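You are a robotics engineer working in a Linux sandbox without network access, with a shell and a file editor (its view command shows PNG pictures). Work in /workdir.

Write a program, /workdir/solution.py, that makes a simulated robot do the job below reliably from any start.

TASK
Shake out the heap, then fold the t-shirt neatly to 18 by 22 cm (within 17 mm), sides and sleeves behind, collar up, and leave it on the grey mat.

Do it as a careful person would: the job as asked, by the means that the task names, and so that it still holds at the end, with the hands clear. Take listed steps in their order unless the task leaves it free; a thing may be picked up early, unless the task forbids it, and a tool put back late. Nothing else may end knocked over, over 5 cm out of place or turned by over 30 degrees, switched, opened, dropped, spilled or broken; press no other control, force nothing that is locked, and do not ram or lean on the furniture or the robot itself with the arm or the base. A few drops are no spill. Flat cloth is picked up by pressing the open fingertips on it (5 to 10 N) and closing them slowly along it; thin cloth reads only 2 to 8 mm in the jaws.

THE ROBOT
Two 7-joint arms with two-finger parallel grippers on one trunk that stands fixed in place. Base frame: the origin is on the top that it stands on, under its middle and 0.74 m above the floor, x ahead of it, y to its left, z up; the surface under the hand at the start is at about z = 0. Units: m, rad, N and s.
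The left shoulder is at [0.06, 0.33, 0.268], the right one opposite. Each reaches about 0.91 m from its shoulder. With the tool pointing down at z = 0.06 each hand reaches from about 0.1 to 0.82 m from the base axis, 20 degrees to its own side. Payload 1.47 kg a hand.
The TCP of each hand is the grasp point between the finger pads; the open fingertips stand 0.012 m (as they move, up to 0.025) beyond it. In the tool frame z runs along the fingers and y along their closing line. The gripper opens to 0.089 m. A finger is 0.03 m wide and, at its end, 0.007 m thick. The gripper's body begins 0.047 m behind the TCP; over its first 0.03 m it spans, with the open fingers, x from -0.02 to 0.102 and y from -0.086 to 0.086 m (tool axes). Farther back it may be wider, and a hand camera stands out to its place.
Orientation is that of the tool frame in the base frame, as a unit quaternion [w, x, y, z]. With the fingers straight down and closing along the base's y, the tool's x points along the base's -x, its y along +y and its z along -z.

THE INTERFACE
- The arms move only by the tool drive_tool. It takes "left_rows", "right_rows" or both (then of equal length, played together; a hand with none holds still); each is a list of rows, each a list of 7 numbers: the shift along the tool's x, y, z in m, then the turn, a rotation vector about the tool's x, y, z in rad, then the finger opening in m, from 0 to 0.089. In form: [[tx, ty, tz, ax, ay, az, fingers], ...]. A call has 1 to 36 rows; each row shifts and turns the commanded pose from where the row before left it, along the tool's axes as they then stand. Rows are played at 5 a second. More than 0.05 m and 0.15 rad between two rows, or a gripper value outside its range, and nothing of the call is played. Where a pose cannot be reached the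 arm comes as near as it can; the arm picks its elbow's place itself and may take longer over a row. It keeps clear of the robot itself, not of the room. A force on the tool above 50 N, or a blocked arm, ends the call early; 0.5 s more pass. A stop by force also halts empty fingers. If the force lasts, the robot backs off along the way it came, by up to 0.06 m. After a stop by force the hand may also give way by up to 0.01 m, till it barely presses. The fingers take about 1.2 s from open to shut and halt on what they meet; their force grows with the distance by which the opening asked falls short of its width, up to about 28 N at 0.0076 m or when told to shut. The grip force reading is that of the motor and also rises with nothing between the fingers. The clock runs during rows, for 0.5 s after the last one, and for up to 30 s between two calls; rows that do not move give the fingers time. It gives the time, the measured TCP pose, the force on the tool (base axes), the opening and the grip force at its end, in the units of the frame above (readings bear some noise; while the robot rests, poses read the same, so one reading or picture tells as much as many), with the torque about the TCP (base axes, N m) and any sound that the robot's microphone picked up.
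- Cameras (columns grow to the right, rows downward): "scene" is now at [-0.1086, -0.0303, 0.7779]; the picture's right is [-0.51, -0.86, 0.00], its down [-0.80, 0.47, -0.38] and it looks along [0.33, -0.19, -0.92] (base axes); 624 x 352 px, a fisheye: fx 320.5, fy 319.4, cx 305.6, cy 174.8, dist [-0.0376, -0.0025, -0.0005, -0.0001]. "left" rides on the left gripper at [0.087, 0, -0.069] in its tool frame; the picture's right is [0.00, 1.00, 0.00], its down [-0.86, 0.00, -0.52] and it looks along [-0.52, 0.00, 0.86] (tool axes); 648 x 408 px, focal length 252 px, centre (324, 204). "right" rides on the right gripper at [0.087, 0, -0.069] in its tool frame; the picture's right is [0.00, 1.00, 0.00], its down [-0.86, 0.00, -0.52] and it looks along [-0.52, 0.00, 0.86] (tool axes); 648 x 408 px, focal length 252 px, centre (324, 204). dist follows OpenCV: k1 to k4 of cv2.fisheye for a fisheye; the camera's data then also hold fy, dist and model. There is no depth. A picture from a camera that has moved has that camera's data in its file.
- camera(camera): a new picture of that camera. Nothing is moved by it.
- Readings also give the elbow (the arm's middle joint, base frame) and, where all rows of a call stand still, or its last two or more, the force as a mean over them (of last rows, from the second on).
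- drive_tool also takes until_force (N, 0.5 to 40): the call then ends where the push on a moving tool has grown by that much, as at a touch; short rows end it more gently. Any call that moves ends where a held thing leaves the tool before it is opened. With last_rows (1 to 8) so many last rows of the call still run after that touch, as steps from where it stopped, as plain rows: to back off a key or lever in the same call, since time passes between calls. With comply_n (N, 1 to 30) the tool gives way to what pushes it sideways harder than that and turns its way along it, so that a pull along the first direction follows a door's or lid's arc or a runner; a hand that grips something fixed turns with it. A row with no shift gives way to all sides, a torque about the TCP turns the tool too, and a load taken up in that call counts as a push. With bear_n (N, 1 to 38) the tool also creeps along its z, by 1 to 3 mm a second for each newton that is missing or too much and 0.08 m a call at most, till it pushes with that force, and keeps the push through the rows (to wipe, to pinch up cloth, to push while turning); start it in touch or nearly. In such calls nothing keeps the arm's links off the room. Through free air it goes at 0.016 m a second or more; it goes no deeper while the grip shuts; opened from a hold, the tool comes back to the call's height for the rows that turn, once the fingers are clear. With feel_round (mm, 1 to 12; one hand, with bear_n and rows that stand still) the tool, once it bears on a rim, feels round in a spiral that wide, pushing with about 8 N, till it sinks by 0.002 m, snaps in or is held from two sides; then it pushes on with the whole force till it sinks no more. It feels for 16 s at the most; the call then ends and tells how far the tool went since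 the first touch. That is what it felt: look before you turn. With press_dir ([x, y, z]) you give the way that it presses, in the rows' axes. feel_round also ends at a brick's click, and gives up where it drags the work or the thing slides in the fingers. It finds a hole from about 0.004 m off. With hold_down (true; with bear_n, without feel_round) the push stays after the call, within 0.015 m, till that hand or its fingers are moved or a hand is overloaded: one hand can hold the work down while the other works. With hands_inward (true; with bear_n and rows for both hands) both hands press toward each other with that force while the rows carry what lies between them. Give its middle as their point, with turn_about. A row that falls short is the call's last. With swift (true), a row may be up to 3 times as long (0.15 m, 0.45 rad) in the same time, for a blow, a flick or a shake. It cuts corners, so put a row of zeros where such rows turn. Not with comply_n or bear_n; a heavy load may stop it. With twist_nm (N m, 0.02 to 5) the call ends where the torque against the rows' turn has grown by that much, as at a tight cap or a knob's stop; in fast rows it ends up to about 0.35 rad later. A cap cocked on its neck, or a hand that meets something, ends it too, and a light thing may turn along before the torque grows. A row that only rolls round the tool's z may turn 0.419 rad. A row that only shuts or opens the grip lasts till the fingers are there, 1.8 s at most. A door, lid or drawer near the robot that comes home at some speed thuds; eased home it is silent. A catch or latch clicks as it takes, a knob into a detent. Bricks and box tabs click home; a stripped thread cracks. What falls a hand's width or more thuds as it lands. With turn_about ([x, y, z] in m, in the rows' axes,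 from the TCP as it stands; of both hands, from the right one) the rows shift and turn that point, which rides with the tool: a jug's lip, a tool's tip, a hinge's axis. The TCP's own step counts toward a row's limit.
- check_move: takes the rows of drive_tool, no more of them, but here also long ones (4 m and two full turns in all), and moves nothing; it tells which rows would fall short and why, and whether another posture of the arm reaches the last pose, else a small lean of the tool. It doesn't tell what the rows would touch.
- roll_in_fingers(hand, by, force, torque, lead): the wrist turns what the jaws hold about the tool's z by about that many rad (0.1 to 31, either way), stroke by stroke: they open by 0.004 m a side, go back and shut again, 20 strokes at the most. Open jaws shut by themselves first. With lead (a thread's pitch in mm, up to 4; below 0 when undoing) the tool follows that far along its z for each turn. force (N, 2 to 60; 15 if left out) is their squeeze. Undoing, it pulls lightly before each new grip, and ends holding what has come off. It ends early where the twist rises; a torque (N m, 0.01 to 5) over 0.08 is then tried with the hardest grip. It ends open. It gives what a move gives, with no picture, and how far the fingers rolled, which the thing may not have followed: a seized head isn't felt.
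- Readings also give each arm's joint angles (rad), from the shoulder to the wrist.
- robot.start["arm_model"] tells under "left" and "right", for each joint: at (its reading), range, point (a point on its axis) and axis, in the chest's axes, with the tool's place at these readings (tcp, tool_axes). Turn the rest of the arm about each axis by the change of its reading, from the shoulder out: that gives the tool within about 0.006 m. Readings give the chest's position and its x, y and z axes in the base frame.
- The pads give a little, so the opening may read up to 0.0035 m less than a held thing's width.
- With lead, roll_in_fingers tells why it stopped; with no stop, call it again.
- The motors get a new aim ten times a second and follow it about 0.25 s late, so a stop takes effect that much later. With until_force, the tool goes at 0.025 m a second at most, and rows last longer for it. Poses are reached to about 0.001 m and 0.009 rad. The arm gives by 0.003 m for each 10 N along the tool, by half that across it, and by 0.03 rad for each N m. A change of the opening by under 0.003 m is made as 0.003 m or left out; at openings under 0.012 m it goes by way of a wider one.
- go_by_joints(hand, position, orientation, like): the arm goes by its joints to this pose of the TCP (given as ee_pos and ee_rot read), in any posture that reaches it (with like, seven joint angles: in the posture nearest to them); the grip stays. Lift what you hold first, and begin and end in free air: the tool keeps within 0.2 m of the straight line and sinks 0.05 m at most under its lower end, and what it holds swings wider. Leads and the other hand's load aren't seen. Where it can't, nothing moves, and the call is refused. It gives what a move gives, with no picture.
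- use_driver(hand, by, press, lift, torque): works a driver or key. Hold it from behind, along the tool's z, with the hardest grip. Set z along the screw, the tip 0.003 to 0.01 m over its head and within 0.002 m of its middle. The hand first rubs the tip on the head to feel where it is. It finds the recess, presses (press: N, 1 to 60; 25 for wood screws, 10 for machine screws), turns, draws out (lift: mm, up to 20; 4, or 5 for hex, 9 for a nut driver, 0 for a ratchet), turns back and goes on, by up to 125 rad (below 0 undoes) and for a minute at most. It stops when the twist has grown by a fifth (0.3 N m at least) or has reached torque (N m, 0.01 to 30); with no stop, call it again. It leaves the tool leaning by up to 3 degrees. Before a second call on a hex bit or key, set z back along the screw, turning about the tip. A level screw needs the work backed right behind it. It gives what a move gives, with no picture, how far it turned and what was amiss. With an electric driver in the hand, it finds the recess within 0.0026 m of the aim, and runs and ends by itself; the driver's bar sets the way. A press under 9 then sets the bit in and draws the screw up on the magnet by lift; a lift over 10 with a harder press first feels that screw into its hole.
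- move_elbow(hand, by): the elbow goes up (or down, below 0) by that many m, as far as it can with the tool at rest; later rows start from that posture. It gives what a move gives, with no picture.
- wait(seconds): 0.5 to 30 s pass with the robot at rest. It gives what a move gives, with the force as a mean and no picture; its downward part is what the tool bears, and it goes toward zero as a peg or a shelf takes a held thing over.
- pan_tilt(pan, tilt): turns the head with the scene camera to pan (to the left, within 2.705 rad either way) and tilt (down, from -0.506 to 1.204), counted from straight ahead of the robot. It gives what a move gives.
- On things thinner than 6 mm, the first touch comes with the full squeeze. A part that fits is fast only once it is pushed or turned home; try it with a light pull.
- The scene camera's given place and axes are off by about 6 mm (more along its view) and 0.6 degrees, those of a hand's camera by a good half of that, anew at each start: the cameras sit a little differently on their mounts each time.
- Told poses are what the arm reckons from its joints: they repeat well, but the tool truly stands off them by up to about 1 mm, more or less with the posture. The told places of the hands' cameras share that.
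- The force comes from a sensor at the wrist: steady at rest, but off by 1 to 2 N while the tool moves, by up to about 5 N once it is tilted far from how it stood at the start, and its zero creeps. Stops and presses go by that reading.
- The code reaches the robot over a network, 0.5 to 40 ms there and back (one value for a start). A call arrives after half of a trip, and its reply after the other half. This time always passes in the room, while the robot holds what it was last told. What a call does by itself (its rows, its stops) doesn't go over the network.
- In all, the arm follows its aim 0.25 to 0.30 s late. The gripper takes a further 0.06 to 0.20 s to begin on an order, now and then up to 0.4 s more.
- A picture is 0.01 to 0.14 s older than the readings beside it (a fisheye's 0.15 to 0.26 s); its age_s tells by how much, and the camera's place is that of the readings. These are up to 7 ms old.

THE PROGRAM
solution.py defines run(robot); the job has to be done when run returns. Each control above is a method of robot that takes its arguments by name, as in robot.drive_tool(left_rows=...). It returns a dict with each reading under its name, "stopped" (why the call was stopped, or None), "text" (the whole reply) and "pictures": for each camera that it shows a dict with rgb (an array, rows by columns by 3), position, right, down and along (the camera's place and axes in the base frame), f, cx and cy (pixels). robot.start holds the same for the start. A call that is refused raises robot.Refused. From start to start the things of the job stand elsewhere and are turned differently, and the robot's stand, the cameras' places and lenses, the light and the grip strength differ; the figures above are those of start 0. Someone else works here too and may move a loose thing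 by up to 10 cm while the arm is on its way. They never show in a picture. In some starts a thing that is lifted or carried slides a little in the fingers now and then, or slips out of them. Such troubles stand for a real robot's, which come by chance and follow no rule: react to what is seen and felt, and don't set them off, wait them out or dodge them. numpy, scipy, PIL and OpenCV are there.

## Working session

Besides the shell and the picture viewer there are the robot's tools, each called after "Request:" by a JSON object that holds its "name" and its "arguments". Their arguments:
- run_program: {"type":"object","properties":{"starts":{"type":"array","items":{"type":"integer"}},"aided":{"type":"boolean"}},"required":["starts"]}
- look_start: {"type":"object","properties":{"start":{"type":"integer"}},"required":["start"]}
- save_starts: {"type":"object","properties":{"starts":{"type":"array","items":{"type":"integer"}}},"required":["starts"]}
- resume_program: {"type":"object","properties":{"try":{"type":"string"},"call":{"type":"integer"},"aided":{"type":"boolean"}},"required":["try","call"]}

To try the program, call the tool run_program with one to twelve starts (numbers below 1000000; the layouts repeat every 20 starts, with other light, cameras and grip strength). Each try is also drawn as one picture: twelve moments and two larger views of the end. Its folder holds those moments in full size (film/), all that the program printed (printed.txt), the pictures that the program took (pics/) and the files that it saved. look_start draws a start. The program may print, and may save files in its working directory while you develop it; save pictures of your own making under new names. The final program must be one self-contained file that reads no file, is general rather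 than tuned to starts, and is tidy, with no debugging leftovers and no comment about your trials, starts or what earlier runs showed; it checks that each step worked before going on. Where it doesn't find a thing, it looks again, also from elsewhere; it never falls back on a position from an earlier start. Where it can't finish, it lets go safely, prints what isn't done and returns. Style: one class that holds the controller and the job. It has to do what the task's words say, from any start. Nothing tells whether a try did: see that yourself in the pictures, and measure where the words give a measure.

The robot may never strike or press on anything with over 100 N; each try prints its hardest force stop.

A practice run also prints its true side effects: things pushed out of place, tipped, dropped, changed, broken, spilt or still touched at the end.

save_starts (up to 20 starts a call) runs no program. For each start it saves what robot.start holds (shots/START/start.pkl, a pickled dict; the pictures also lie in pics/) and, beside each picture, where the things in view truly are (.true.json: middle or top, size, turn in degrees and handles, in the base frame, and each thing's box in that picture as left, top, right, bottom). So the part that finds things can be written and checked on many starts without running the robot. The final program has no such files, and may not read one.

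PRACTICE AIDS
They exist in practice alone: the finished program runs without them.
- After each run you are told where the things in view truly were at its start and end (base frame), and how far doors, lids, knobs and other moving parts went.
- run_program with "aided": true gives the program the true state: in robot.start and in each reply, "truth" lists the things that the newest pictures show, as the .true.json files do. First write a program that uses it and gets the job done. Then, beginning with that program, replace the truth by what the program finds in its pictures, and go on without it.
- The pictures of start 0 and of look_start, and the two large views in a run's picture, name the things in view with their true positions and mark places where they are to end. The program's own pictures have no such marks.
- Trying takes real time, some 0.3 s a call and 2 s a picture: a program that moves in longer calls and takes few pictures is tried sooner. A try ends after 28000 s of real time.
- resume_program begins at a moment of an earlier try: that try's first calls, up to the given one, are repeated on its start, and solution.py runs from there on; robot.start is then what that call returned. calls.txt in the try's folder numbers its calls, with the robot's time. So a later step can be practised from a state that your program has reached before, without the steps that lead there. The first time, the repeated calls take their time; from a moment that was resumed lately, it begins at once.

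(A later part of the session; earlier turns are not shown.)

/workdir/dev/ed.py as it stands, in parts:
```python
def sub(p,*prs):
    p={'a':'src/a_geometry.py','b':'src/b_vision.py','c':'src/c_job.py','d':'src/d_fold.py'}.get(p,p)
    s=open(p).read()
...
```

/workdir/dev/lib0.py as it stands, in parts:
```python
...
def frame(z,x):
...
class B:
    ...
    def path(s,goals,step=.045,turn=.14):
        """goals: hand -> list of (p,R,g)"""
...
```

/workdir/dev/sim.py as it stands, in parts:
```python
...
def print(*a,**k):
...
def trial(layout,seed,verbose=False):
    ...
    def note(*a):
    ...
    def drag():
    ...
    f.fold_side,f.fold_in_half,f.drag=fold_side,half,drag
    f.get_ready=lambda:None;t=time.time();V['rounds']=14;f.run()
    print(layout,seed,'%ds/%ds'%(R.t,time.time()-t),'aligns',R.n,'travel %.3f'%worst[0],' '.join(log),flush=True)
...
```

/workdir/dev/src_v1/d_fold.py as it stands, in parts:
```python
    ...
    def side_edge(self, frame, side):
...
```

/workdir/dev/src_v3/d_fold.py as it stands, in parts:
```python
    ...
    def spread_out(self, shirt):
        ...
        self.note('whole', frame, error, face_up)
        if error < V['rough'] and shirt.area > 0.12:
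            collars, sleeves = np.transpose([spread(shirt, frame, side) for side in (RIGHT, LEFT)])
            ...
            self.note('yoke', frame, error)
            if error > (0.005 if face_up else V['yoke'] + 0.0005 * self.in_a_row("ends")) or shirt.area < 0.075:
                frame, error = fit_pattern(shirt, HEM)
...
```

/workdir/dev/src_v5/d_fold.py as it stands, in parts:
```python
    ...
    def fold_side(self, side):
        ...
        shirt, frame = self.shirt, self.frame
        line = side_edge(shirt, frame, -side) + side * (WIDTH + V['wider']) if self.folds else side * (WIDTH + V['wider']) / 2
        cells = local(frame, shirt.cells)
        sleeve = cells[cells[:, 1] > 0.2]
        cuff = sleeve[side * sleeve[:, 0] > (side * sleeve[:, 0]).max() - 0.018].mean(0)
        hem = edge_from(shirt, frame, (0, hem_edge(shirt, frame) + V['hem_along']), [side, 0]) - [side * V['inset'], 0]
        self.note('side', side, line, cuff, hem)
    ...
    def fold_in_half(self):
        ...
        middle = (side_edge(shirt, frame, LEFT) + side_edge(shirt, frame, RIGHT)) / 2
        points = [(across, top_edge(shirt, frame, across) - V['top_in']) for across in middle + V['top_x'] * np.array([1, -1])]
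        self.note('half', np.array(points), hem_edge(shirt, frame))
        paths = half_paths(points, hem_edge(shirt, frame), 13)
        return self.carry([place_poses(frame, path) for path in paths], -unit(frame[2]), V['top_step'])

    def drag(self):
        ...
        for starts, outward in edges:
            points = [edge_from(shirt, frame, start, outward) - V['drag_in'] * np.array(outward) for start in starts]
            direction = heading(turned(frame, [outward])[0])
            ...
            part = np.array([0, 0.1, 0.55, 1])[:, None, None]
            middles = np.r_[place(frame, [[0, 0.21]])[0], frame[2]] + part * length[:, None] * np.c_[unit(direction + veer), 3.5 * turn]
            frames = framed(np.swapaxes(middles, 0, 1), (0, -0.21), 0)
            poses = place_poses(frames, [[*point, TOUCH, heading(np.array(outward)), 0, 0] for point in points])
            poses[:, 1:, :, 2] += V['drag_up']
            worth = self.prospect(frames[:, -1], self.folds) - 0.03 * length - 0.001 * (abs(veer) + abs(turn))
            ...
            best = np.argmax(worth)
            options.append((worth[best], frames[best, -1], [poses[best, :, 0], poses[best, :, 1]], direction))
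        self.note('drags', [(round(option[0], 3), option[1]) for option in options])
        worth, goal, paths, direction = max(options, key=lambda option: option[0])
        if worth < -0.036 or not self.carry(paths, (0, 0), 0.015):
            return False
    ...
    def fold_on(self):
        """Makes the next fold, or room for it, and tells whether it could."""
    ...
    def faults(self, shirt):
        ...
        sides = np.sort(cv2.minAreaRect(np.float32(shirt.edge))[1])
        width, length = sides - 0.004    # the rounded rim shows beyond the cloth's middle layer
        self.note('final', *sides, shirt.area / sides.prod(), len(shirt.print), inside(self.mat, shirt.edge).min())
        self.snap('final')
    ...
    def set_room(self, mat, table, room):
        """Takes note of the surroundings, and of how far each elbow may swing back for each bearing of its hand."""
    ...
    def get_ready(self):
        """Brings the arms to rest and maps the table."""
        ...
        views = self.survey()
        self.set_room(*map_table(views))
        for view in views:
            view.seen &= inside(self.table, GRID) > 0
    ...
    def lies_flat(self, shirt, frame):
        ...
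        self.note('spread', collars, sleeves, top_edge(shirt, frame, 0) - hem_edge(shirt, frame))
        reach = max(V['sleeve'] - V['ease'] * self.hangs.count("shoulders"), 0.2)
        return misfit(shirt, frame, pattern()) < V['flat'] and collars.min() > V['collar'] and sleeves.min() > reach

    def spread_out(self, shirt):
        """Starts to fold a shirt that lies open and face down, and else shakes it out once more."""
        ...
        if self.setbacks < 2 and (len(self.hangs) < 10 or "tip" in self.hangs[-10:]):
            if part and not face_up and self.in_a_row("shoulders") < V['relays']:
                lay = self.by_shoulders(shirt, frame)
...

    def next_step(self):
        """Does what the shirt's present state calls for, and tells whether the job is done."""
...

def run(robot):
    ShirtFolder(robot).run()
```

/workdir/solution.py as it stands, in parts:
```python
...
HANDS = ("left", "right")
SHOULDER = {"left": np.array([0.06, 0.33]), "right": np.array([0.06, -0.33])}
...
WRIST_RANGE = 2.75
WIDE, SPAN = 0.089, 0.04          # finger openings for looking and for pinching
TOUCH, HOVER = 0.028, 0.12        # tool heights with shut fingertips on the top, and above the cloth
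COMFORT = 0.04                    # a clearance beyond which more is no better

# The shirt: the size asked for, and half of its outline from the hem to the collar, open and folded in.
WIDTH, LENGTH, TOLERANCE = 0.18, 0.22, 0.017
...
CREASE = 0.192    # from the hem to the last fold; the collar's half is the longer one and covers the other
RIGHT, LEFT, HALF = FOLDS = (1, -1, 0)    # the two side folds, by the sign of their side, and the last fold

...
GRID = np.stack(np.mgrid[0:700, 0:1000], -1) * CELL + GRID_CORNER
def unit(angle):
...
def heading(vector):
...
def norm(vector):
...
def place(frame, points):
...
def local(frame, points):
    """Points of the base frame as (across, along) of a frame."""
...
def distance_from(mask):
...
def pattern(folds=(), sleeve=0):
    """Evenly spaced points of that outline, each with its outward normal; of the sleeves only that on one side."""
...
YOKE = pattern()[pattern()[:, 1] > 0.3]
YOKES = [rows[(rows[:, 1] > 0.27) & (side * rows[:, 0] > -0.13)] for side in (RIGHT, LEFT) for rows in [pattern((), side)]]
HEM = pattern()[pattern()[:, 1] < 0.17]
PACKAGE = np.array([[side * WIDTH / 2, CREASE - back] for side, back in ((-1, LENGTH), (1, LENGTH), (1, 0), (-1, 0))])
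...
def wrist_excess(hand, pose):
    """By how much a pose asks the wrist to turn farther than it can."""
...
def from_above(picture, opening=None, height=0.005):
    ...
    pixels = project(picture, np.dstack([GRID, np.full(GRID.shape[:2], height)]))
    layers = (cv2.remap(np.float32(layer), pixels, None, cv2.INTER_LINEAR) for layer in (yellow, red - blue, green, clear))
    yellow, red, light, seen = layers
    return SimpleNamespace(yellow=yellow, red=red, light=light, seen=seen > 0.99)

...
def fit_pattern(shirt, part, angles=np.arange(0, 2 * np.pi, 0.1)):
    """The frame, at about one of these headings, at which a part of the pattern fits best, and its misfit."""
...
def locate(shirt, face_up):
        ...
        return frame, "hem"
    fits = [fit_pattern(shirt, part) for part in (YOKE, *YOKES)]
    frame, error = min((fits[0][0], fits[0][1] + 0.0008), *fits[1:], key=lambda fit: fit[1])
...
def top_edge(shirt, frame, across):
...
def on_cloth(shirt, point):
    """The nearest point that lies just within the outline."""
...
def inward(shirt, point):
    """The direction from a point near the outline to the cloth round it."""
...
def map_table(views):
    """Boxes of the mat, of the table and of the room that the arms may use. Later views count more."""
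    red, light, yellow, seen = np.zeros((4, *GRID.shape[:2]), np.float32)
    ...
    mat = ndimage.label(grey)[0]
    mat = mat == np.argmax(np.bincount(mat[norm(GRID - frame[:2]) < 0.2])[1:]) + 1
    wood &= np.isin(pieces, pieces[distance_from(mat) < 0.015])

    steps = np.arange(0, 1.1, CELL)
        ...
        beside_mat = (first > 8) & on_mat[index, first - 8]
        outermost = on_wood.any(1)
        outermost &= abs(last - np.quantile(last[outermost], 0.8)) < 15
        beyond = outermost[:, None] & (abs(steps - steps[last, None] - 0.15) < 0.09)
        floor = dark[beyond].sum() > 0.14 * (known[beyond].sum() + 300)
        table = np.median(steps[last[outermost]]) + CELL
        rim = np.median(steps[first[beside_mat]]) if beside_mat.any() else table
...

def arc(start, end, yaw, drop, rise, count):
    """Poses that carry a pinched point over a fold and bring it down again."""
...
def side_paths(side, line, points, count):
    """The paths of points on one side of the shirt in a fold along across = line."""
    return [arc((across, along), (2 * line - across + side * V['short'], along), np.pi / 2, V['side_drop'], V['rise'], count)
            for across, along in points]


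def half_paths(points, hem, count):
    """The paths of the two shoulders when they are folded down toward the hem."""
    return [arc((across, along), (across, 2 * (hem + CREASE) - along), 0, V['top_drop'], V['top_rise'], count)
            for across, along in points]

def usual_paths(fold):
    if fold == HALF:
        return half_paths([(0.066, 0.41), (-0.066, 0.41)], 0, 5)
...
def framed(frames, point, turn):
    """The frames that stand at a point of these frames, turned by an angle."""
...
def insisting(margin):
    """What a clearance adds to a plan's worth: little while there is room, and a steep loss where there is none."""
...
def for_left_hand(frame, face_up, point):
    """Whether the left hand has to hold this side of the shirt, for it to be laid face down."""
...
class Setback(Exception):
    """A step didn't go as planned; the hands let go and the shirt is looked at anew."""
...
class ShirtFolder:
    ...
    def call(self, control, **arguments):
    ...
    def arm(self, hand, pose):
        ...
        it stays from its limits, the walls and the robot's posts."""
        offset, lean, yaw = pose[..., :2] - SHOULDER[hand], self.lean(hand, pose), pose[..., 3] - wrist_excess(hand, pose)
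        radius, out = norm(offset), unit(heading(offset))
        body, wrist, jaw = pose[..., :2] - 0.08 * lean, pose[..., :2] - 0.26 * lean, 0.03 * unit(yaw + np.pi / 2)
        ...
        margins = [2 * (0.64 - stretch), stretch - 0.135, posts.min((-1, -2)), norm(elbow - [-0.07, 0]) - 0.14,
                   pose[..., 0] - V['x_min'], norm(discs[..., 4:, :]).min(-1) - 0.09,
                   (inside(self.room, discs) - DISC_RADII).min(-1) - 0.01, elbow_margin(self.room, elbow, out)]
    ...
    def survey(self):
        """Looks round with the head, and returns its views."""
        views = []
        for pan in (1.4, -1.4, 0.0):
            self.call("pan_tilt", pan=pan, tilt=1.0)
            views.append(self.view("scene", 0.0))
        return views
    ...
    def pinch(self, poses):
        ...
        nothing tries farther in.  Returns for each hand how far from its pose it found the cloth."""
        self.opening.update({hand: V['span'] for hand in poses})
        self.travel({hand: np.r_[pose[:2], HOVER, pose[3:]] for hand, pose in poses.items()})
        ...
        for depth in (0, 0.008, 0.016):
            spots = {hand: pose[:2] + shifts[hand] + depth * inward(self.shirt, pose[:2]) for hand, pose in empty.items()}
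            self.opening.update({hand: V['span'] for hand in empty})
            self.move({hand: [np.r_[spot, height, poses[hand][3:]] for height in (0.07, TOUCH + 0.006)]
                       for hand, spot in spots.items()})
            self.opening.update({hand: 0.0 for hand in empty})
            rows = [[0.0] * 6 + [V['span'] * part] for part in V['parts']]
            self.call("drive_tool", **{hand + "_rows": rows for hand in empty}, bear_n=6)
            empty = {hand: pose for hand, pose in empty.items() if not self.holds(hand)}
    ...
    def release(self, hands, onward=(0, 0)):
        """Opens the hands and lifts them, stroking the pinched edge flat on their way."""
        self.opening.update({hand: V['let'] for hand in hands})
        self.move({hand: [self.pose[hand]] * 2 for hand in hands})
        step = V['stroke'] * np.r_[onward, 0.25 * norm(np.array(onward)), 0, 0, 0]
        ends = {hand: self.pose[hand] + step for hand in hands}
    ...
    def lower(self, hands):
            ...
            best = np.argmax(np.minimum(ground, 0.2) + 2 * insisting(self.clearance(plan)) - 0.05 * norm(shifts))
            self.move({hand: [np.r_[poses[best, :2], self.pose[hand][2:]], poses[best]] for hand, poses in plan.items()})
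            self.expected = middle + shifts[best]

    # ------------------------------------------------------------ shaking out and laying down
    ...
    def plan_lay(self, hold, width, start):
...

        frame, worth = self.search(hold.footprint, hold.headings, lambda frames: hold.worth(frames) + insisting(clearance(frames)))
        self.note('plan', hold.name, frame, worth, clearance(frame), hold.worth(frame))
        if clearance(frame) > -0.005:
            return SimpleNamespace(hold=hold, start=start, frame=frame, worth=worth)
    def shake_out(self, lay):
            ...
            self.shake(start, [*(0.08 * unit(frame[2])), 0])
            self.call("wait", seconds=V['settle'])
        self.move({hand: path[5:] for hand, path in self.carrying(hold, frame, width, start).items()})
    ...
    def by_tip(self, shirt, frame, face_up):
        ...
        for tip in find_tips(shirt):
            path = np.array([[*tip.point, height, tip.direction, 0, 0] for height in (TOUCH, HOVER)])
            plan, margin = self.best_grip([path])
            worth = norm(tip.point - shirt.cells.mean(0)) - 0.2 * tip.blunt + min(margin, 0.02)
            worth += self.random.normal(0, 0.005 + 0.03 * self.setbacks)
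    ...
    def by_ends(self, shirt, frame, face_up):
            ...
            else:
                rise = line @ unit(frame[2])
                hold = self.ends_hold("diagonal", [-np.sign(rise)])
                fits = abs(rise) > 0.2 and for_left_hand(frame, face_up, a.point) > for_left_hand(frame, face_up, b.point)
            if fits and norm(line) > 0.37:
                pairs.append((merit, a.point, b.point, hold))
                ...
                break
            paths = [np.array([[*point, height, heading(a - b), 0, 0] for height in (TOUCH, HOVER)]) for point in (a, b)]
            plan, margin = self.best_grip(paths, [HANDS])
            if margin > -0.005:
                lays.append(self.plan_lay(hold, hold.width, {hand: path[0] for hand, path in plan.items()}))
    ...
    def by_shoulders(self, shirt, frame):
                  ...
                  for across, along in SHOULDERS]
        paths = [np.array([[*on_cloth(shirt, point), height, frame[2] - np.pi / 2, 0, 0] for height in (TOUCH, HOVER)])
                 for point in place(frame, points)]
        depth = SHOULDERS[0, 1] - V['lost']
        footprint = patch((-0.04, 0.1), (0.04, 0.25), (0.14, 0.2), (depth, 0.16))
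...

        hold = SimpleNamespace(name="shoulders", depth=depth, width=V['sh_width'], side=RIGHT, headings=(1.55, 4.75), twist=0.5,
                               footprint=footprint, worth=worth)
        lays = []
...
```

View /workdir/pics/s.png

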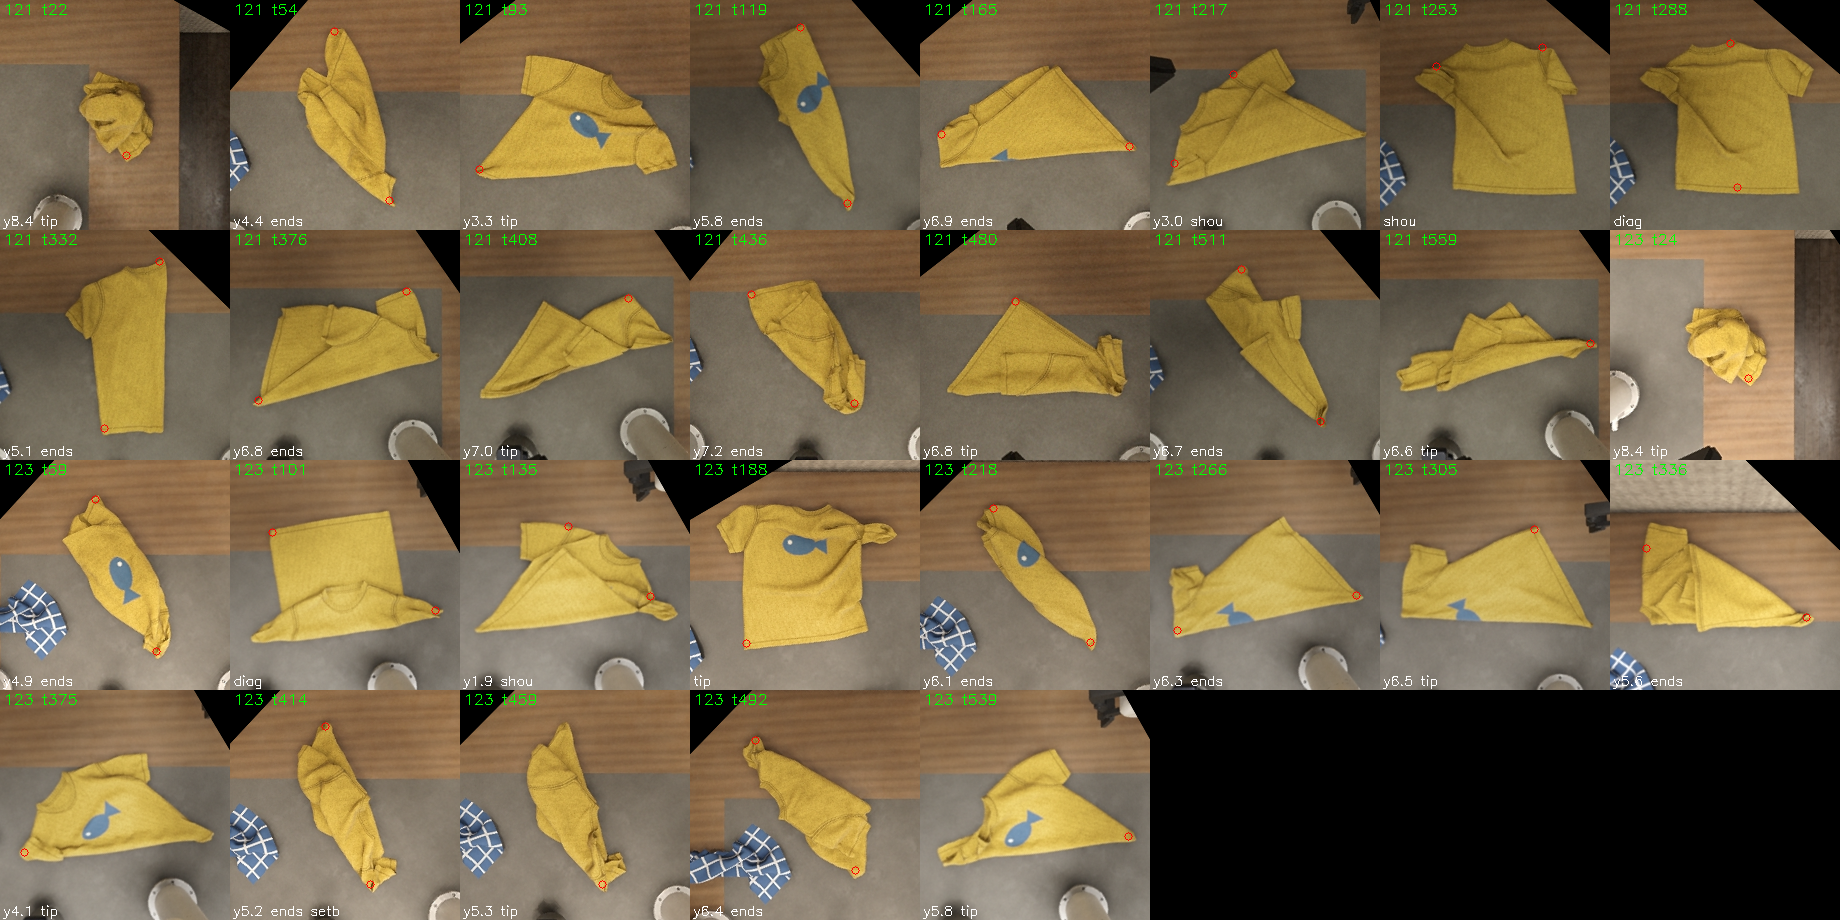

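```bash
cd /workdir; python3 - <<'EOF'
import sys;sys.path.insert(0,'dev')
from ed import sub
sub('a','''WIDE, SPAN = 0.089, 0.04          # finger openings for looking and for pinching
TOUCH, HOVER = 0.028, 0.12        # tool heights with shut fingertips on the top, and above the cloth
COMFORT = 0.04                    # a clearance beyond which more is no better
''','''WIDE, SPAN, AJAR = 0.089, 0.035, 0.018    # finger openings for looking, pinching and letting go
TOUCH, HOVER = 0.028, 0.12    # tool heights with shut fingertips on the top, and above the cloth
PRESS = 6    # newtons on the cloth while the fingers close
COMFORT = 0.04    # a clearance beyond which more is no better
ROUNDS, ROUNDS_TO_REFOLD = 60, 12    # how often to look and act at most, and how many of these a new folding needs
''','''RIGHT, LEFT, HALF = FOLDS''','''RIM = 0.004    # by this much the rounded folds make the folded shirt look larger than it is
RIGHT, LEFT, HALF = FOLDS''',
'''YOKES = [rows[(rows[:, 1] > 0.27) & (side * rows[:, 0] > -0.13)] for side in (RIGHT, LEFT) for rows in [pattern((), side)]]
''','''YOKES_WITH_SLEEVE = [rows[(rows[:, 1] > 0.27) & (side * rows[:, 0] > -0.13)]
                     for side in (RIGHT, LEFT) for rows in [pattern((), side)]]
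''')
sub('b','''    layers = (cv2.remap(np.float32(layer), pixels, None, cv2.INTER_LINEAR) for layer in (yellow, red - blue, green, clear))
    yellow, red, light, seen = layers
''','''    yellow, red, light, seen = (cv2.remap(np.float32(layer), pixels, None, cv2.INTER_LINEAR)
                                for layer in (yellow, red - blue, green, clear))
''',"if error < V['rough'] and shirt.area > 0.12:","if error < 0.008 and shirt.area > 0.12 or error < 0.0095 and shirt.area > 0.128:",
"(YOKE, *YOKES)","(YOKE, *YOKES_WITH_SLEEVE)","V['yoke']","0.0042",
'''    """Boxes of the mat, of the table and of the room that the arms may use. Later views count more."""''',
'''    """Boxes of the mat, of the table and of the room that the arms may use, or None if the views don't show them."""''',
'''    mat = mat == np.argmax(np.bincount(mat[norm(GRID - frame[:2]) < 0.2])[1:]) + 1
    wood &= np.isin(pieces, pieces[distance_from(mat) < 0.015])
''','''    mat = mat == np.argmax(np.bincount(mat[norm(GRID - frame[:2]) < 0.2], minlength=2)[1:]) + 1
    wood &= np.isin(pieces, pieces[distance_from(mat) < 0.015])
''','''        outermost = on_wood.any(1)
        outermost &= abs(last - np.quantile(last[outermost], 0.8)) < 15
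''','''        outermost = on_wood.any(1)
        if not outermost.any():
            return None
        outermost &= abs(last - np.quantile(last[outermost], 0.8, method="nearest")) < 15
''')
sub('c','''    """The paths of points on one side of the shirt in a fold along across = line."""
    return [arc((across, along), (2 * line - across + side * V['short'], along), np.pi / 2, V['side_drop'], V['rise'], count)
            for across, along in points]
''','''    """The paths of points on one side of the shirt in a fold along across = line.

    They end a little short of their mirror images, which the stroke at letting go makes up for."""
    return [arc((across, along), (2 * line - across + side * 0.025, along), np.pi / 2, count, drop=0.02, rise=0.85)
            for across, along in points]
''',"0, V['top_drop'], V['top_rise'], count)","0, count, drop=0.008, rise=0.5)",
"def arc(start, end, yaw, drop, rise, count):","def arc(start, end, yaw, count, drop, rise):",
"pose[..., 0] - V['x_min'],","pose[..., 0],",
"{hand: V['span'] for hand in poses}","{hand: SPAN for hand in poses}","{hand: V['span'] for hand in empty}","{hand: SPAN for hand in empty}",
"[V['span'] * part] for part in V['parts']]","[SPAN * part] for part in (1, 1, 0.75, 0.5, 0.25, 0, 0)]","bear_n=6","bear_n=PRESS",
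"V['let']","AJAR","V['stroke']","0.025","V['settle']","1.0","V['lost']","0.01",
'''        hold = SimpleNamespace(name="shoulders", depth=depth, width=V['sh_width'], side=RIGHT, headings=(1.55, 4.75), twist=0.5,
                               footprint=footprint, worth=worth)''','''        hold = SimpleNamespace(name="shoulders", depth=depth, width=0.3, side=RIGHT, headings=(1.55, 4.75), twist=0.5,
                               footprint=footprint, worth=worth)''',
'''        offset, lean, yaw = pose[..., :2] - SHOULDER[hand], self.lean(hand, pose), pose[..., 3] - wrist_excess(hand, pose)
''','''        offset, lean = pose[..., :2] - SHOULDER[hand], self.lean(hand, pose)
        yaw = pose[..., 3] - wrist_excess(hand, pose)
''','''            spots = {hand: pose[:2] + shifts[hand] + depth * inward(self.shirt, pose[:2]) for hand, pose in empty.items()}
''','''            spots = {hand: pose[:2] + shifts[hand] + depth * inward(self.shirt, pose[:2])
                     for hand, pose in empty.items()}
''','''            self.move({hand: [np.r_[poses[best, :2], self.pose[hand][2:]], poses[best]] for hand, poses in plan.items()})
''','''            self.move({hand: [np.r_[poses[best, :2], self.pose[hand][2:]], poses[best]]
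                       for hand, poses in plan.items()})
''','''        frame, worth = self.search(hold.footprint, hold.headings, lambda frames: hold.worth(frames) + insisting(clearance(frames)))
''','''        frame, worth = self.search(hold.footprint, hold.headings,
                                   lambda frames: hold.worth(frames) + insisting(clearance(frames)))
''','''                rise = line @ unit(frame[2])
                hold = self.ends_hold("diagonal", [-np.sign(rise)])
                fits = abs(rise) > 0.2 and for_left_hand(frame, face_up, a.point) > for_left_hand(frame, face_up, b.point)
''','''                across, along = local(frame, a.point) - local(frame, b.point)
                hold = self.ends_hold("diagonal", [-np.sign(along)])
                fits = for_left_hand(frame, face_up, a.point) > for_left_hand(frame, face_up, b.point)
                fits = fits and abs(across) > 0.22 and abs(along) > 0.2
''','''            paths = [np.array([[*point, height, heading(a - b), 0, 0] for height in (TOUCH, HOVER)]) for point in (a, b)]
            plan, margin = self.best_grip(paths, [HANDS])
''','''            plan, margin = self.best_grip([lifting(point, heading(a - b)) for point in (a, b)], [HANDS])
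''','''            path = np.array([[*tip.point, height, tip.direction, 0, 0] for height in (TOUCH, HOVER)])
            plan, margin = self.best_grip([path])
''','''            plan, margin = self.best_grip([lifting(tip.point, tip.direction)])
''','''        paths = [np.array([[*on_cloth(shirt, point), height, frame[2] - np.pi / 2, 0, 0] for height in (TOUCH, HOVER)])
                 for point in place(frame, points)]
''','''        paths = [lifting(on_cloth(shirt, point), frame[2] - np.pi / 2) for point in place(frame, points)]
''','''def usual_paths(fold):
''','''def lifting(point, yaw):
    """The path of a hand that pinches at a point and lifts."""
    return np.array([[*point, height, yaw, 0, 0] for height in (TOUCH, HOVER)])


def usual_paths(fold):
    """The paths of a fold for a shirt that lies just as its pattern."""
''','''        for pan in (1.4, -1.4, 0.0):
            self.call("pan_tilt", pan=pan, tilt=1.0)
''','''        for pan in (1.4, -1.4, 0.0):
            self.call("pan_tilt", pan=pan + 0.2 * (self.setbacks % 4), tilt=1.0)
''','''        """Looks round with the head, and returns its views."""''','''        """Looks round with the head, somewhat otherwise after each setback, and returns its views."""''')
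sub('d','''        line = side_edge(shirt, frame, -side) + side * (WIDTH + V['wider']) if self.folds else side * (WIDTH + V['wider']) / 2
''','''        line = side_edge(shirt, frame, -side) + side * (WIDTH - RIM / 2) if self.folds else side * WIDTH / 2
''',"V['hem_along']","0.03","V['inset']","0.008",
'''        points = [(across, top_edge(shirt, frame, across) - V['top_in']) for across in middle + V['top_x'] * np.array([1, -1])]
''','''        points = [(across, top_edge(shirt, frame, across) - 0.012) for across in (middle + 0.078, middle - 0.078)]
''',"V['top_step']","step=0.048","V['drag_in']","0.005","V['drag_up']","0.004","(0, 0), 0.015)","(0, 0), step=0.015)",
'''            middles = np.r_[place(frame, [[0, 0.21]])[0], frame[2]] + part * length[:, None] * np.c_[unit(direction + veer), 3.5 * turn]
''','''            middles = framed(frame, (0, 0.21), 0) + part * length[:, None] * np.c_[unit(direction + veer), 3.5 * turn]
''','[poses[best, :, 0], poses[best, :, 1]], direction))','[poses[best, :, 0], poses[best, :, 1]]))','worth, goal, paths, direction =','worth, goal, paths =',
'''        width, length = sides - 0.004    # the rounded rim shows beyond the cloth's middle layer
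''','''        width, length = sides - RIM
''',"V['sleeve'] - V['ease']","0.228 - 0.006","V['flat']","0.0065","V['collar']","0.008","V['relays']","3",
'''        self.set_room(*map_table(views))
''','''        boxes = map_table(views)
        if not boxes:
            raise Setback("the mat and the table's edges aren't seen")
        self.set_room(*boxes)
''')
s=open('src/d_fold.py').read();a=s.index('    def next_step(self)');b=s.index('def run(robot)')
s=s[:a]+'''    def next_step(self, shirt):
        """Goes on folding a shirt that lies as its folds so far should have left it, and else spreads it out."""
        if self.folds and HALF not in self.folds and self.setbacks < 3:
            self.frame, error = fit_pattern(shirt, pattern(self.folds), self.frame[2] + np.arange(-0.5, 0.6, 0.1))
            self.note('refit', self.frame, error, [side_edge(shirt, self.frame, side) for side in self.folds])
            if error < 0.006 and self.fold_on():
                return
        if self.folds:
            self.folds, self.hangs, self.laid = [], [], None
        self.spread_out(shirt)

    def run(self):
        """Looks and acts in turn until the shirt is seen to lie folded as asked."""
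        for rounds_left in range(ROUNDS, 0, -1):
            try:
                if self.table is None:
                    self.get_ready()
                shirt = self.look()
                if HALF in self.folds:
                    faults = "; ".join(self.faults(shirt))
                    if not faults or rounds_left < ROUNDS_TO_REFOLD:
                        self.travel({})
                        print(f"Not done: the shirt is folded, but {faults}." if faults else "Done.")
                        return
                    print("Folding anew:", faults)
                self.next_step(shirt)
                self.setbacks = 0
            except Setback as setback:
                print("Starting over:", setback)
                self.note('setback', setback)
                self.setbacks += 1
                self.let_go()
        self.let_go()
        print("Not done: the shirt isn't folded as asked.")


'''+s[b:]
open('src/d_fold.py','w').write(s)
open('dev/build.py','w').write('''import glob,re,sys
DEF=dict(limit=400,snaps=False)
def source(): return ''.join(open(f).read() for f in sorted(glob.glob('src/[a-d]_*.py')))
def tidy(): return re.sub(r'(?m)^ *(self\\.note|self\\.snap|NOTE)\\(.*\\n','',source())
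def build(variants={},**d):
    open('solution.py','w').write(source()+f'\\nV={dict(DEF,**d)!r}\\nVARIANTS={{}}\\n'+open('dev/hook.py').read())
def final(): open('solution.py','w').write(tidy())
if __name__=='__main__': final()
''')
sub('dev/sim.py',"V['rounds']=14;","globals()['ROUNDS']=14;")
EOF
python3 dev/build.py; grep -n "V\[\|note(\|NOTE\|snap" solution.py; awk 'length>120{print FNR": "length}' solution.py; python3 -m pyflakes solution.py 2>&1 | head; python3 -c "import numpy,scipy;print(numpy.__version__,scipy.__version__)"; python3 dev/sim.py 14,4 0 & python3 dev/sim.py 1,3 1; wait
```

```text
python3.13: No module named pyflakes
2.3.5 1.16.1
Done.
1 1 136s/6s aligns 0 travel 0.033 ti29 en1 sh-11 side1 side-1 half
Done.
14 0 161s/14s aligns 12 travel -0.009 ti-145 en-14 sh38 side1 side-1 drag(7,4,-14) half
Done.
3 1 204s/11s aligns 8 travel 0.001 ti-120 en3U ti78 en5 sh-19 side-1 side1 half
Done.
4 0 172s/14s aligns 7 travel 0.021 ti-139 en-10 sh52 side1 drag(8,1,-17) side-1 drag(2,0,-3) half
```

```bash
cd /workdir; python3 -c "
import sys;sys.path.insert(0,'dev');from build import build;build(limit=900)"; python3 -c "import ast;ast.parse(open('solution.py').read())"; df -h /workdir | tail -1
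```

```text
/dev/vda        252G  3.6G   78G   5% /
```

Request:
{"name": "run_program", "arguments": {"starts": [126,127,128,129,130,134,136,137,138,142,143,145]}}

```text
start 126: the program ran to its end; ended at 728 s after 340 calls; force stops 0; side effects: none; picture: runs/033_start126/film.png
truly, at the start (base frame, m): grey mat top [0.195, -0.08, 0.0], turned -90.0 degrees; yellow t-shirt middle [0.308, -0.605, 0.032], its own corners (two of the hem, then the upper outer ends) [[0.29, -0.528, 0.001], [0.309, -0.599, 0.001], [0.216, -0.668, 0.001], [0.375, -0.54, 0.001]], the middle of its top edge [0.296, -0.692, 0.005], 20% lying open
truly, at the end (base frame, m): grey mat top [0.195, -0.08, 0.0], turned -90.0 degrees; yellow t-shirt middle [0.311, -0.066, 0.012], its own corners (two of the hem, then the upper outer ends) [[0.23, -0.059, 0.007], [0.23, -0.004, 0.006], [0.289, -0.099, 0.013], [0.292, -0.011, 0.009]], the middle of its top edge [0.206, -0.04, 0.002], 27% lying open; tea towel middle [0.295, 0.333, 0.017], its own corners [[0.334, 0.461, 0.001], [0.306, 0.368, 0.001], [0.186, 0.241, 0.001], [0.399, 0.277, 0.001]], 30% lying open
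Folding anew: it measures 17.3 by 19.5 cm
Starting over: stopped in row 4 (left hand): the held thing left the tool; the commanded pose is now the measured one
Done.
t722.9 r5567 p62 travel 0.0362 0.0180 t728.4 r5574 p62 end

start 127: the program ran to its end; ended at 289 s after 136 calls; force stops 0; side effects: none; picture: runs/033_start127/film.png
truly, at the start (base frame, m): grey mat top [0.195, 0.02, 0.0], turned -90.0 degrees; yellow t-shirt middle [0.333, -0.463, 0.032], its own corners (two of the hem, then the upper outer ends) [[0.347, -0.384, 0.001], [0.337, -0.457, 0.001], [0.224, -0.485, 0.001], [0.42, -0.429, 0.001]], the middle of its top edge [0.289, -0.538, 0.005], 21% lying open
truly, at the end (base frame, m): grey mat top [0.195, 0.02, 0.0], turned -90.0 degrees; yellow t-shirt middle [0.296, -0.034, 0.014], its own corners (two of the hem, then the upper outer ends) [[0.208, -0.036, 0.014], [0.224, 0.006, 0.011], [0.276, -0.084, 0.022], [0.293, -0.018, 0.005]], the middle of its top edge [0.178, -0.008, 0.008], 27% lying open; tea towel middle [0.296, 0.433, 0.017], its own corners [[0.334, 0.561, 0.001], [0.306, 0.468, 0.001], [0.186, 0.341, 0.001], [0.399, 0.377, 0.001]], 30% lying open
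Done.
t283.9 r2412 p28 travel 0.1247 0.0180 t289.0 r2420 p28 end

start 128: the program ran to its end; ended at 410 s after 200 calls; force stops 0; side effects: none; picture: runs/033_start128/film.png
truly, at the start (base frame, m): grey mat top [0.195, 0.02, 0.0], turned -90.0 degrees; yellow t-shirt middle [0.24, -0.442, 0.032], its own corners (two of the hem, then the upper outer ends) [[0.223, -0.364, 0.001], [0.241, -0.435, 0.001], [0.147, -0.503, 0.001], [0.308, -0.378, 0.001]], the middle of its top edge [0.226, -0.528, 0.005], 20% lying open
truly, at the end (base frame, m): grey mat top [0.195, 0.02, 0.0], turned -90.0 degrees; yellow t-shirt middle [0.3, -0.022, 0.013], its own corners (two of the hem, then the upper outer ends) [[0.22, -0.048, 0.011], [0.235, 0.023, 0.007], [0.307, -0.046, 0.005], [0.282, 0.026, 0.022]], the middle of its top edge [0.185, 0.013, 0.002], 28% lying open; tea towel middle [0.296, 0.433, 0.017], its own corners [[0.334, 0.561, 0.001], [0.306, 0.468, 0.001], [0.186, 0.341, 0.001], [0.399, 0.377, 0.001]], 30% lying open
Starting over: stopped in row 12 (left hand): the held thing left the tool; the commanded pose is now the measured one
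Starting over: stopped in row 4 (left hand): the held thing left the tool; the commanded pose is now the measured one
Done.
t405.2 r3258 p38 travel 0.1238 0.0180 t410.4 r3264 p38 end

start 129: the program ran to its end; ended at 907 s after 421 calls; force stops 0; side effects: tee is still touched; picture: runs/033_start129/film.png
truly, at the start (base frame, m): grey mat top [0.131, 0.053, 0.0], turned 45.0 degrees; yellow t-shirt middle [0.37, 0.47, 0.032], its own corners (two of the hem, then the upper outer ends) [[0.324, 0.405, 0.001], [0.364, 0.466, 0.001], [0.478, 0.444, 0.001], [0.276, 0.476, 0.001]], the middle of its top edge [0.442, 0.52, 0.005], 21% lying open
truly, at the end (base frame, m): grey mat top [0.131, 0.053, 0.0], turned 45.0 degrees; yellow t-shirt middle [0.396, 0.117, 0.007], its own corners (two of the hem, then the upper outer ends) [[0.229, -0.027, 0.015], [0.193, 0.022, 0.017], [0.511, 0.151, 0.027], [0.449, 0.205, 0.008]], the middle of its top edge [0.554, 0.223, 0.002], 51% lying open
Starting over: stopped in row 4 (left hand): the held thing left the tool; the commanded pose is now the measured one
Folding anew: it measures 18.0 by 19.8 cm
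Starting over: stopped in row 4 (right hand): the held thing left the tool; the commanded pose is now the measured one
t907.0 r7189 p75 LIMIT t907.0 r7189 p75 end

start 130: the program ran to its end; ended at 658 s after 302 calls; force stops 0; side effects: none; picture: runs/033_start130/film.png
truly, at the start (base frame, m): grey mat top [0.131, 0.053, 0.0], turned 45.0 degrees; yellow t-shirt middle [0.383, 0.497, 0.032], its own corners (two of the hem, then the upper outer ends) [[0.333, 0.436, 0.001], [0.377, 0.494, 0.001], [0.489, 0.462, 0.001], [0.291, 0.511, 0.001]], the middle of its top edge [0.459, 0.541, 0.005], 20% lying open
truly, at the end (base frame, m): grey mat top [0.131, 0.053, 0.0], turned 45.0 degrees; yellow t-shirt middle [0.261, 0.053, 0.012], its own corners (two of the hem, then the upper outer ends) [[0.205, -0.005, 0.011], [0.185, 0.038, 0.007], [0.269, 0.011, 0.015], [0.221, 0.072, 0.013]], the middle of its top edge [0.163, -0.006, 0.004], 27% lying open
Folding anew: its layers lie askew
Done.
t653.2 r5209 p61 travel 0.0945 0.0180 t658.5 r5216 p61 end

start 134: the program ran to its end; ended at 901 s after 440 calls; force stops 0; side effects: tee is still touched; picture: runs/033_start134/film.png
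truly, at the start (base frame, m): grey mat top [0.06, -0.088, 0.0], turned 45.0 degrees; yellow t-shirt middle [0.303, 0.33, 0.032], its own corners (two of the hem, then the upper outer ends) [[0.28, 0.254, 0.001], [0.299, 0.324, 0.001], [0.414, 0.339, 0.001], [0.212, 0.306, 0.001]], the middle of its top edge [0.356, 0.399, 0.005], 20% lying open
truly, at the end (base frame, m): grey mat top [0.06, -0.088, 0.0], turned 45.0 degrees; yellow t-shirt middle [0.244, 0.092, 0.304], its own corners (two of the hem, then the upper outer ends) [[0.394, -0.042, 0.15], [0.167, 0.079, 0.049], [0.083, 0.134, 0.295], [0.404, -0.006, 0.464]], the middle of its top edge [0.19, 0.155, 0.455], 16% lying open
t900.5 r7502 p63 LIMIT t900.5 r7502 p63 end

start 136: the program ran to its end; ended at 262 s after 130 calls; force stops 0; side effects: none; picture: runs/033_start136/film.png
truly, at the start (base frame, m): grey mat top [0.06, -0.088, 0.0], turned 45.0 degrees; yellow t-shirt middle [0.359, 0.391, 0.032], its own corners (two of the hem, then the upper outer ends) [[0.304, 0.333, 0.001], [0.353, 0.388, 0.001], [0.462, 0.349, 0.001], [0.268, 0.411, 0.001]], the middle of its top edge [0.438, 0.429, 0.005], 21% lying open
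truly, at the end (base frame, m): grey mat top [0.06, -0.088, 0.0], turned 45.0 degrees; yellow t-shirt middle [0.284, 0.017, 0.013], its own corners (two of the hem, then the upper outer ends) [[0.229, -0.046, 0.01], [0.22, 0.009, 0.011], [0.259, -0.045, 0.008], [0.23, 0.035, 0.013]], the middle of its top edge [0.188, -0.041, 0.01], 26% lying open
Done.
t256.2 r2216 p27 travel 0.1003 0.0180 t261.5 r2223 p27 end

start 137: the program ran to its end; ended at 306 s after 142 calls; force stops 0; side effects: none; picture: runs/033_start137/film.png
truly, at the start (base frame, m): grey mat top [0.131, -0.018, 0.0], turned 45.0 degrees; yellow t-shirt middle [0.39, 0.45, 0.032], its own corners (two of the hem, then the upper outer ends) [[0.331, 0.397, 0.001], [0.384, 0.448, 0.001], [0.49, 0.4, 0.001], [0.301, 0.477, 0.001]], the middle of its top edge [0.472, 0.482, 0.005], 20% lying open
truly, at the end (base frame, m): grey mat top [0.131, -0.018, 0.0], turned 45.0 degrees; yellow t-shirt middle [0.23, 0.039, 0.013], its own corners (two of the hem, then the upper outer ends) [[0.157, 0.005, 0.013], [0.144, 0.035, 0.01], [0.213, -0.006, 0.009], [0.181, 0.093, 0.017]], the middle of its top edge [0.122, 0.012, 0.004], 26% lying open
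Done.
t299.6 r2339 p28 travel 0.0943 0.0180 t306.5 r2348 p28 end

start 138: the program ran to its end; ended at 736 s after 352 calls; force stops 0; side effects: none; picture: runs/033_start138/film.png
truly, at the start (base frame, m): grey mat top [-0.011, -0.088, 0.0], turned 45.0 degrees; yellow t-shirt middle [0.335, 0.353, 0.032], its own corners (two of the hem, then the upper outer ends) [[0.275, 0.3, 0.001], [0.328, 0.351, 0.001], [0.434, 0.303, 0.001], [0.245, 0.381, 0.001]], the middle of its top edge [0.416, 0.385, 0.005], 20% lying open
truly, at the end (base frame, m): grey mat top [-0.011, -0.088, 0.0], turned 45.0 degrees; yellow t-shirt middle [0.277, 0.031, 0.012], its own corners (two of the hem, then the upper outer ends) [[0.226, -0.046, 0.01], [0.194, 0.009, 0.009], [0.284, -0.019, 0.009], [0.25, 0.054, 0.019]], the middle of its top edge [0.186, -0.032, 0.003], 27% lying open
Folding anew: its layers lie askew
Done.
t731.2 r6434 p64 travel 0.0424 0.0180 t736.4 r6442 p64 end

start 142: the program ran to its end; ended at 628 s after 296 calls; force stops 0; side effects: none; picture: runs/033_start142/film.png
truly, at the start (base frame, m): grey mat top [0.131, -0.018, 0.0], turned 45.0 degrees; yellow t-shirt middle [0.364, 0.407, 0.032], its own corners (two of the hem, then the upper outer ends) [[0.307, 0.352, 0.001], [0.357, 0.404, 0.001], [0.465, 0.36, 0.001], [0.273, 0.431, 0.001]], the middle of its top edge [0.444, 0.441, 0.005], 21% lying open
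truly, at the end (base frame, m): grey mat top [0.131, -0.018, 0.0], turned 45.0 degrees; yellow t-shirt middle [0.266, 0.016, 0.013], its own corners (two of the hem, then the upper outer ends) [[0.227, -0.044, 0.008], [0.19, -0.005, 0.011], [0.274, -0.047, 0.009], [0.216, 0.022, 0.016]], the middle of its top edge [0.162, -0.053, 0.002], 28% lying open
Starting over: stopped in row 4 (right hand): the held thing left the tool; the commanded pose is now the measured one
Done.
t622.5 r4991 p49 travel 0.0998 0.0180 t628.0 r4998 p49 end

start 143: the program ran to its end; ended at 900 s after 397 calls; force stops 0; side effects: tee is still touched; picture: runs/033_start143/film.png
truly, at the start (base frame, m): grey mat top [0.145, -0.13, 0.0], turned -90.0 degrees; yellow t-shirt middle [0.197, -0.62, 0.032], its own corners (two of the hem, then the upper outer ends) [[0.181, -0.542, 0.001], [0.198, -0.613, 0.001], [0.103, -0.68, 0.001], [0.265, -0.556, 0.001]], the middle of its top edge [0.183, -0.706, 0.005], 21% lying open; tea towel middle [0.245, 0.283, 0.017], its own corners [[0.284, 0.411, 0.001], [0.256, 0.318, 0.001], [0.136, 0.191, 0.001], [0.349, 0.227, 0.001]], 30% lying open
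truly, at the end (base frame, m): grey mat top [0.145, -0.13, 0.0], turned -90.0 degrees; yellow t-shirt middle [0.403, -0.151, 0.32], its own corners (two of the hem, then the upper outer ends) [[0.333, -0.269, 0.096], [0.396, 0.0, 0.115], [0.47, 0.035, 0.406], [0.45, -0.336, 0.403]], the middle of its top edge [0.436, -0.161, 0.469], 17% lying open
Folding anew: its layers lie askew
Starting over: stopped in row 4 (left hand): the held thing left the tool; the commanded pose is now the measured one
Folding anew: its layers lie askew
t900.4 r6559 p74 LIMIT t900.4 r6559 p74 end

start 145: the program ran to its end; ended at 361 s after 175 calls; force stops 0; side effects: none; picture: runs/033_start145/film.png
truly, at the start (base frame, m): grey mat top [0.202, 0.053, 0.0], turned 45.0 degrees; yellow t-shirt middle [0.478, 0.517, 0.032], its own corners (two of the hem, then the upper outer ends) [[0.407, 0.482, 0.001], [0.471, 0.517, 0.001], [0.56, 0.442, 0.001], [0.4, 0.568, 0.001]], the middle of its top edge [0.565, 0.525, 0.005], 20% lying open
truly, at the end (base frame, m): grey mat top [0.202, 0.053, 0.0], turned 45.0 degrees; yellow t-shirt middle [0.261, 0.038, 0.013], its own corners (two of the hem, then the upper outer ends) [[0.198, -0.009, 0.008], [0.185, 0.025, 0.009], [0.246, -0.011, 0.009], [0.237, 0.056, 0.014]], the middle of its top edge [0.154, -0.005, 0.008], 26% lying open
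Done.
t356.2 r2899 p31 travel 0.0611 0.0180 t361.3 r2906 p31 end
```

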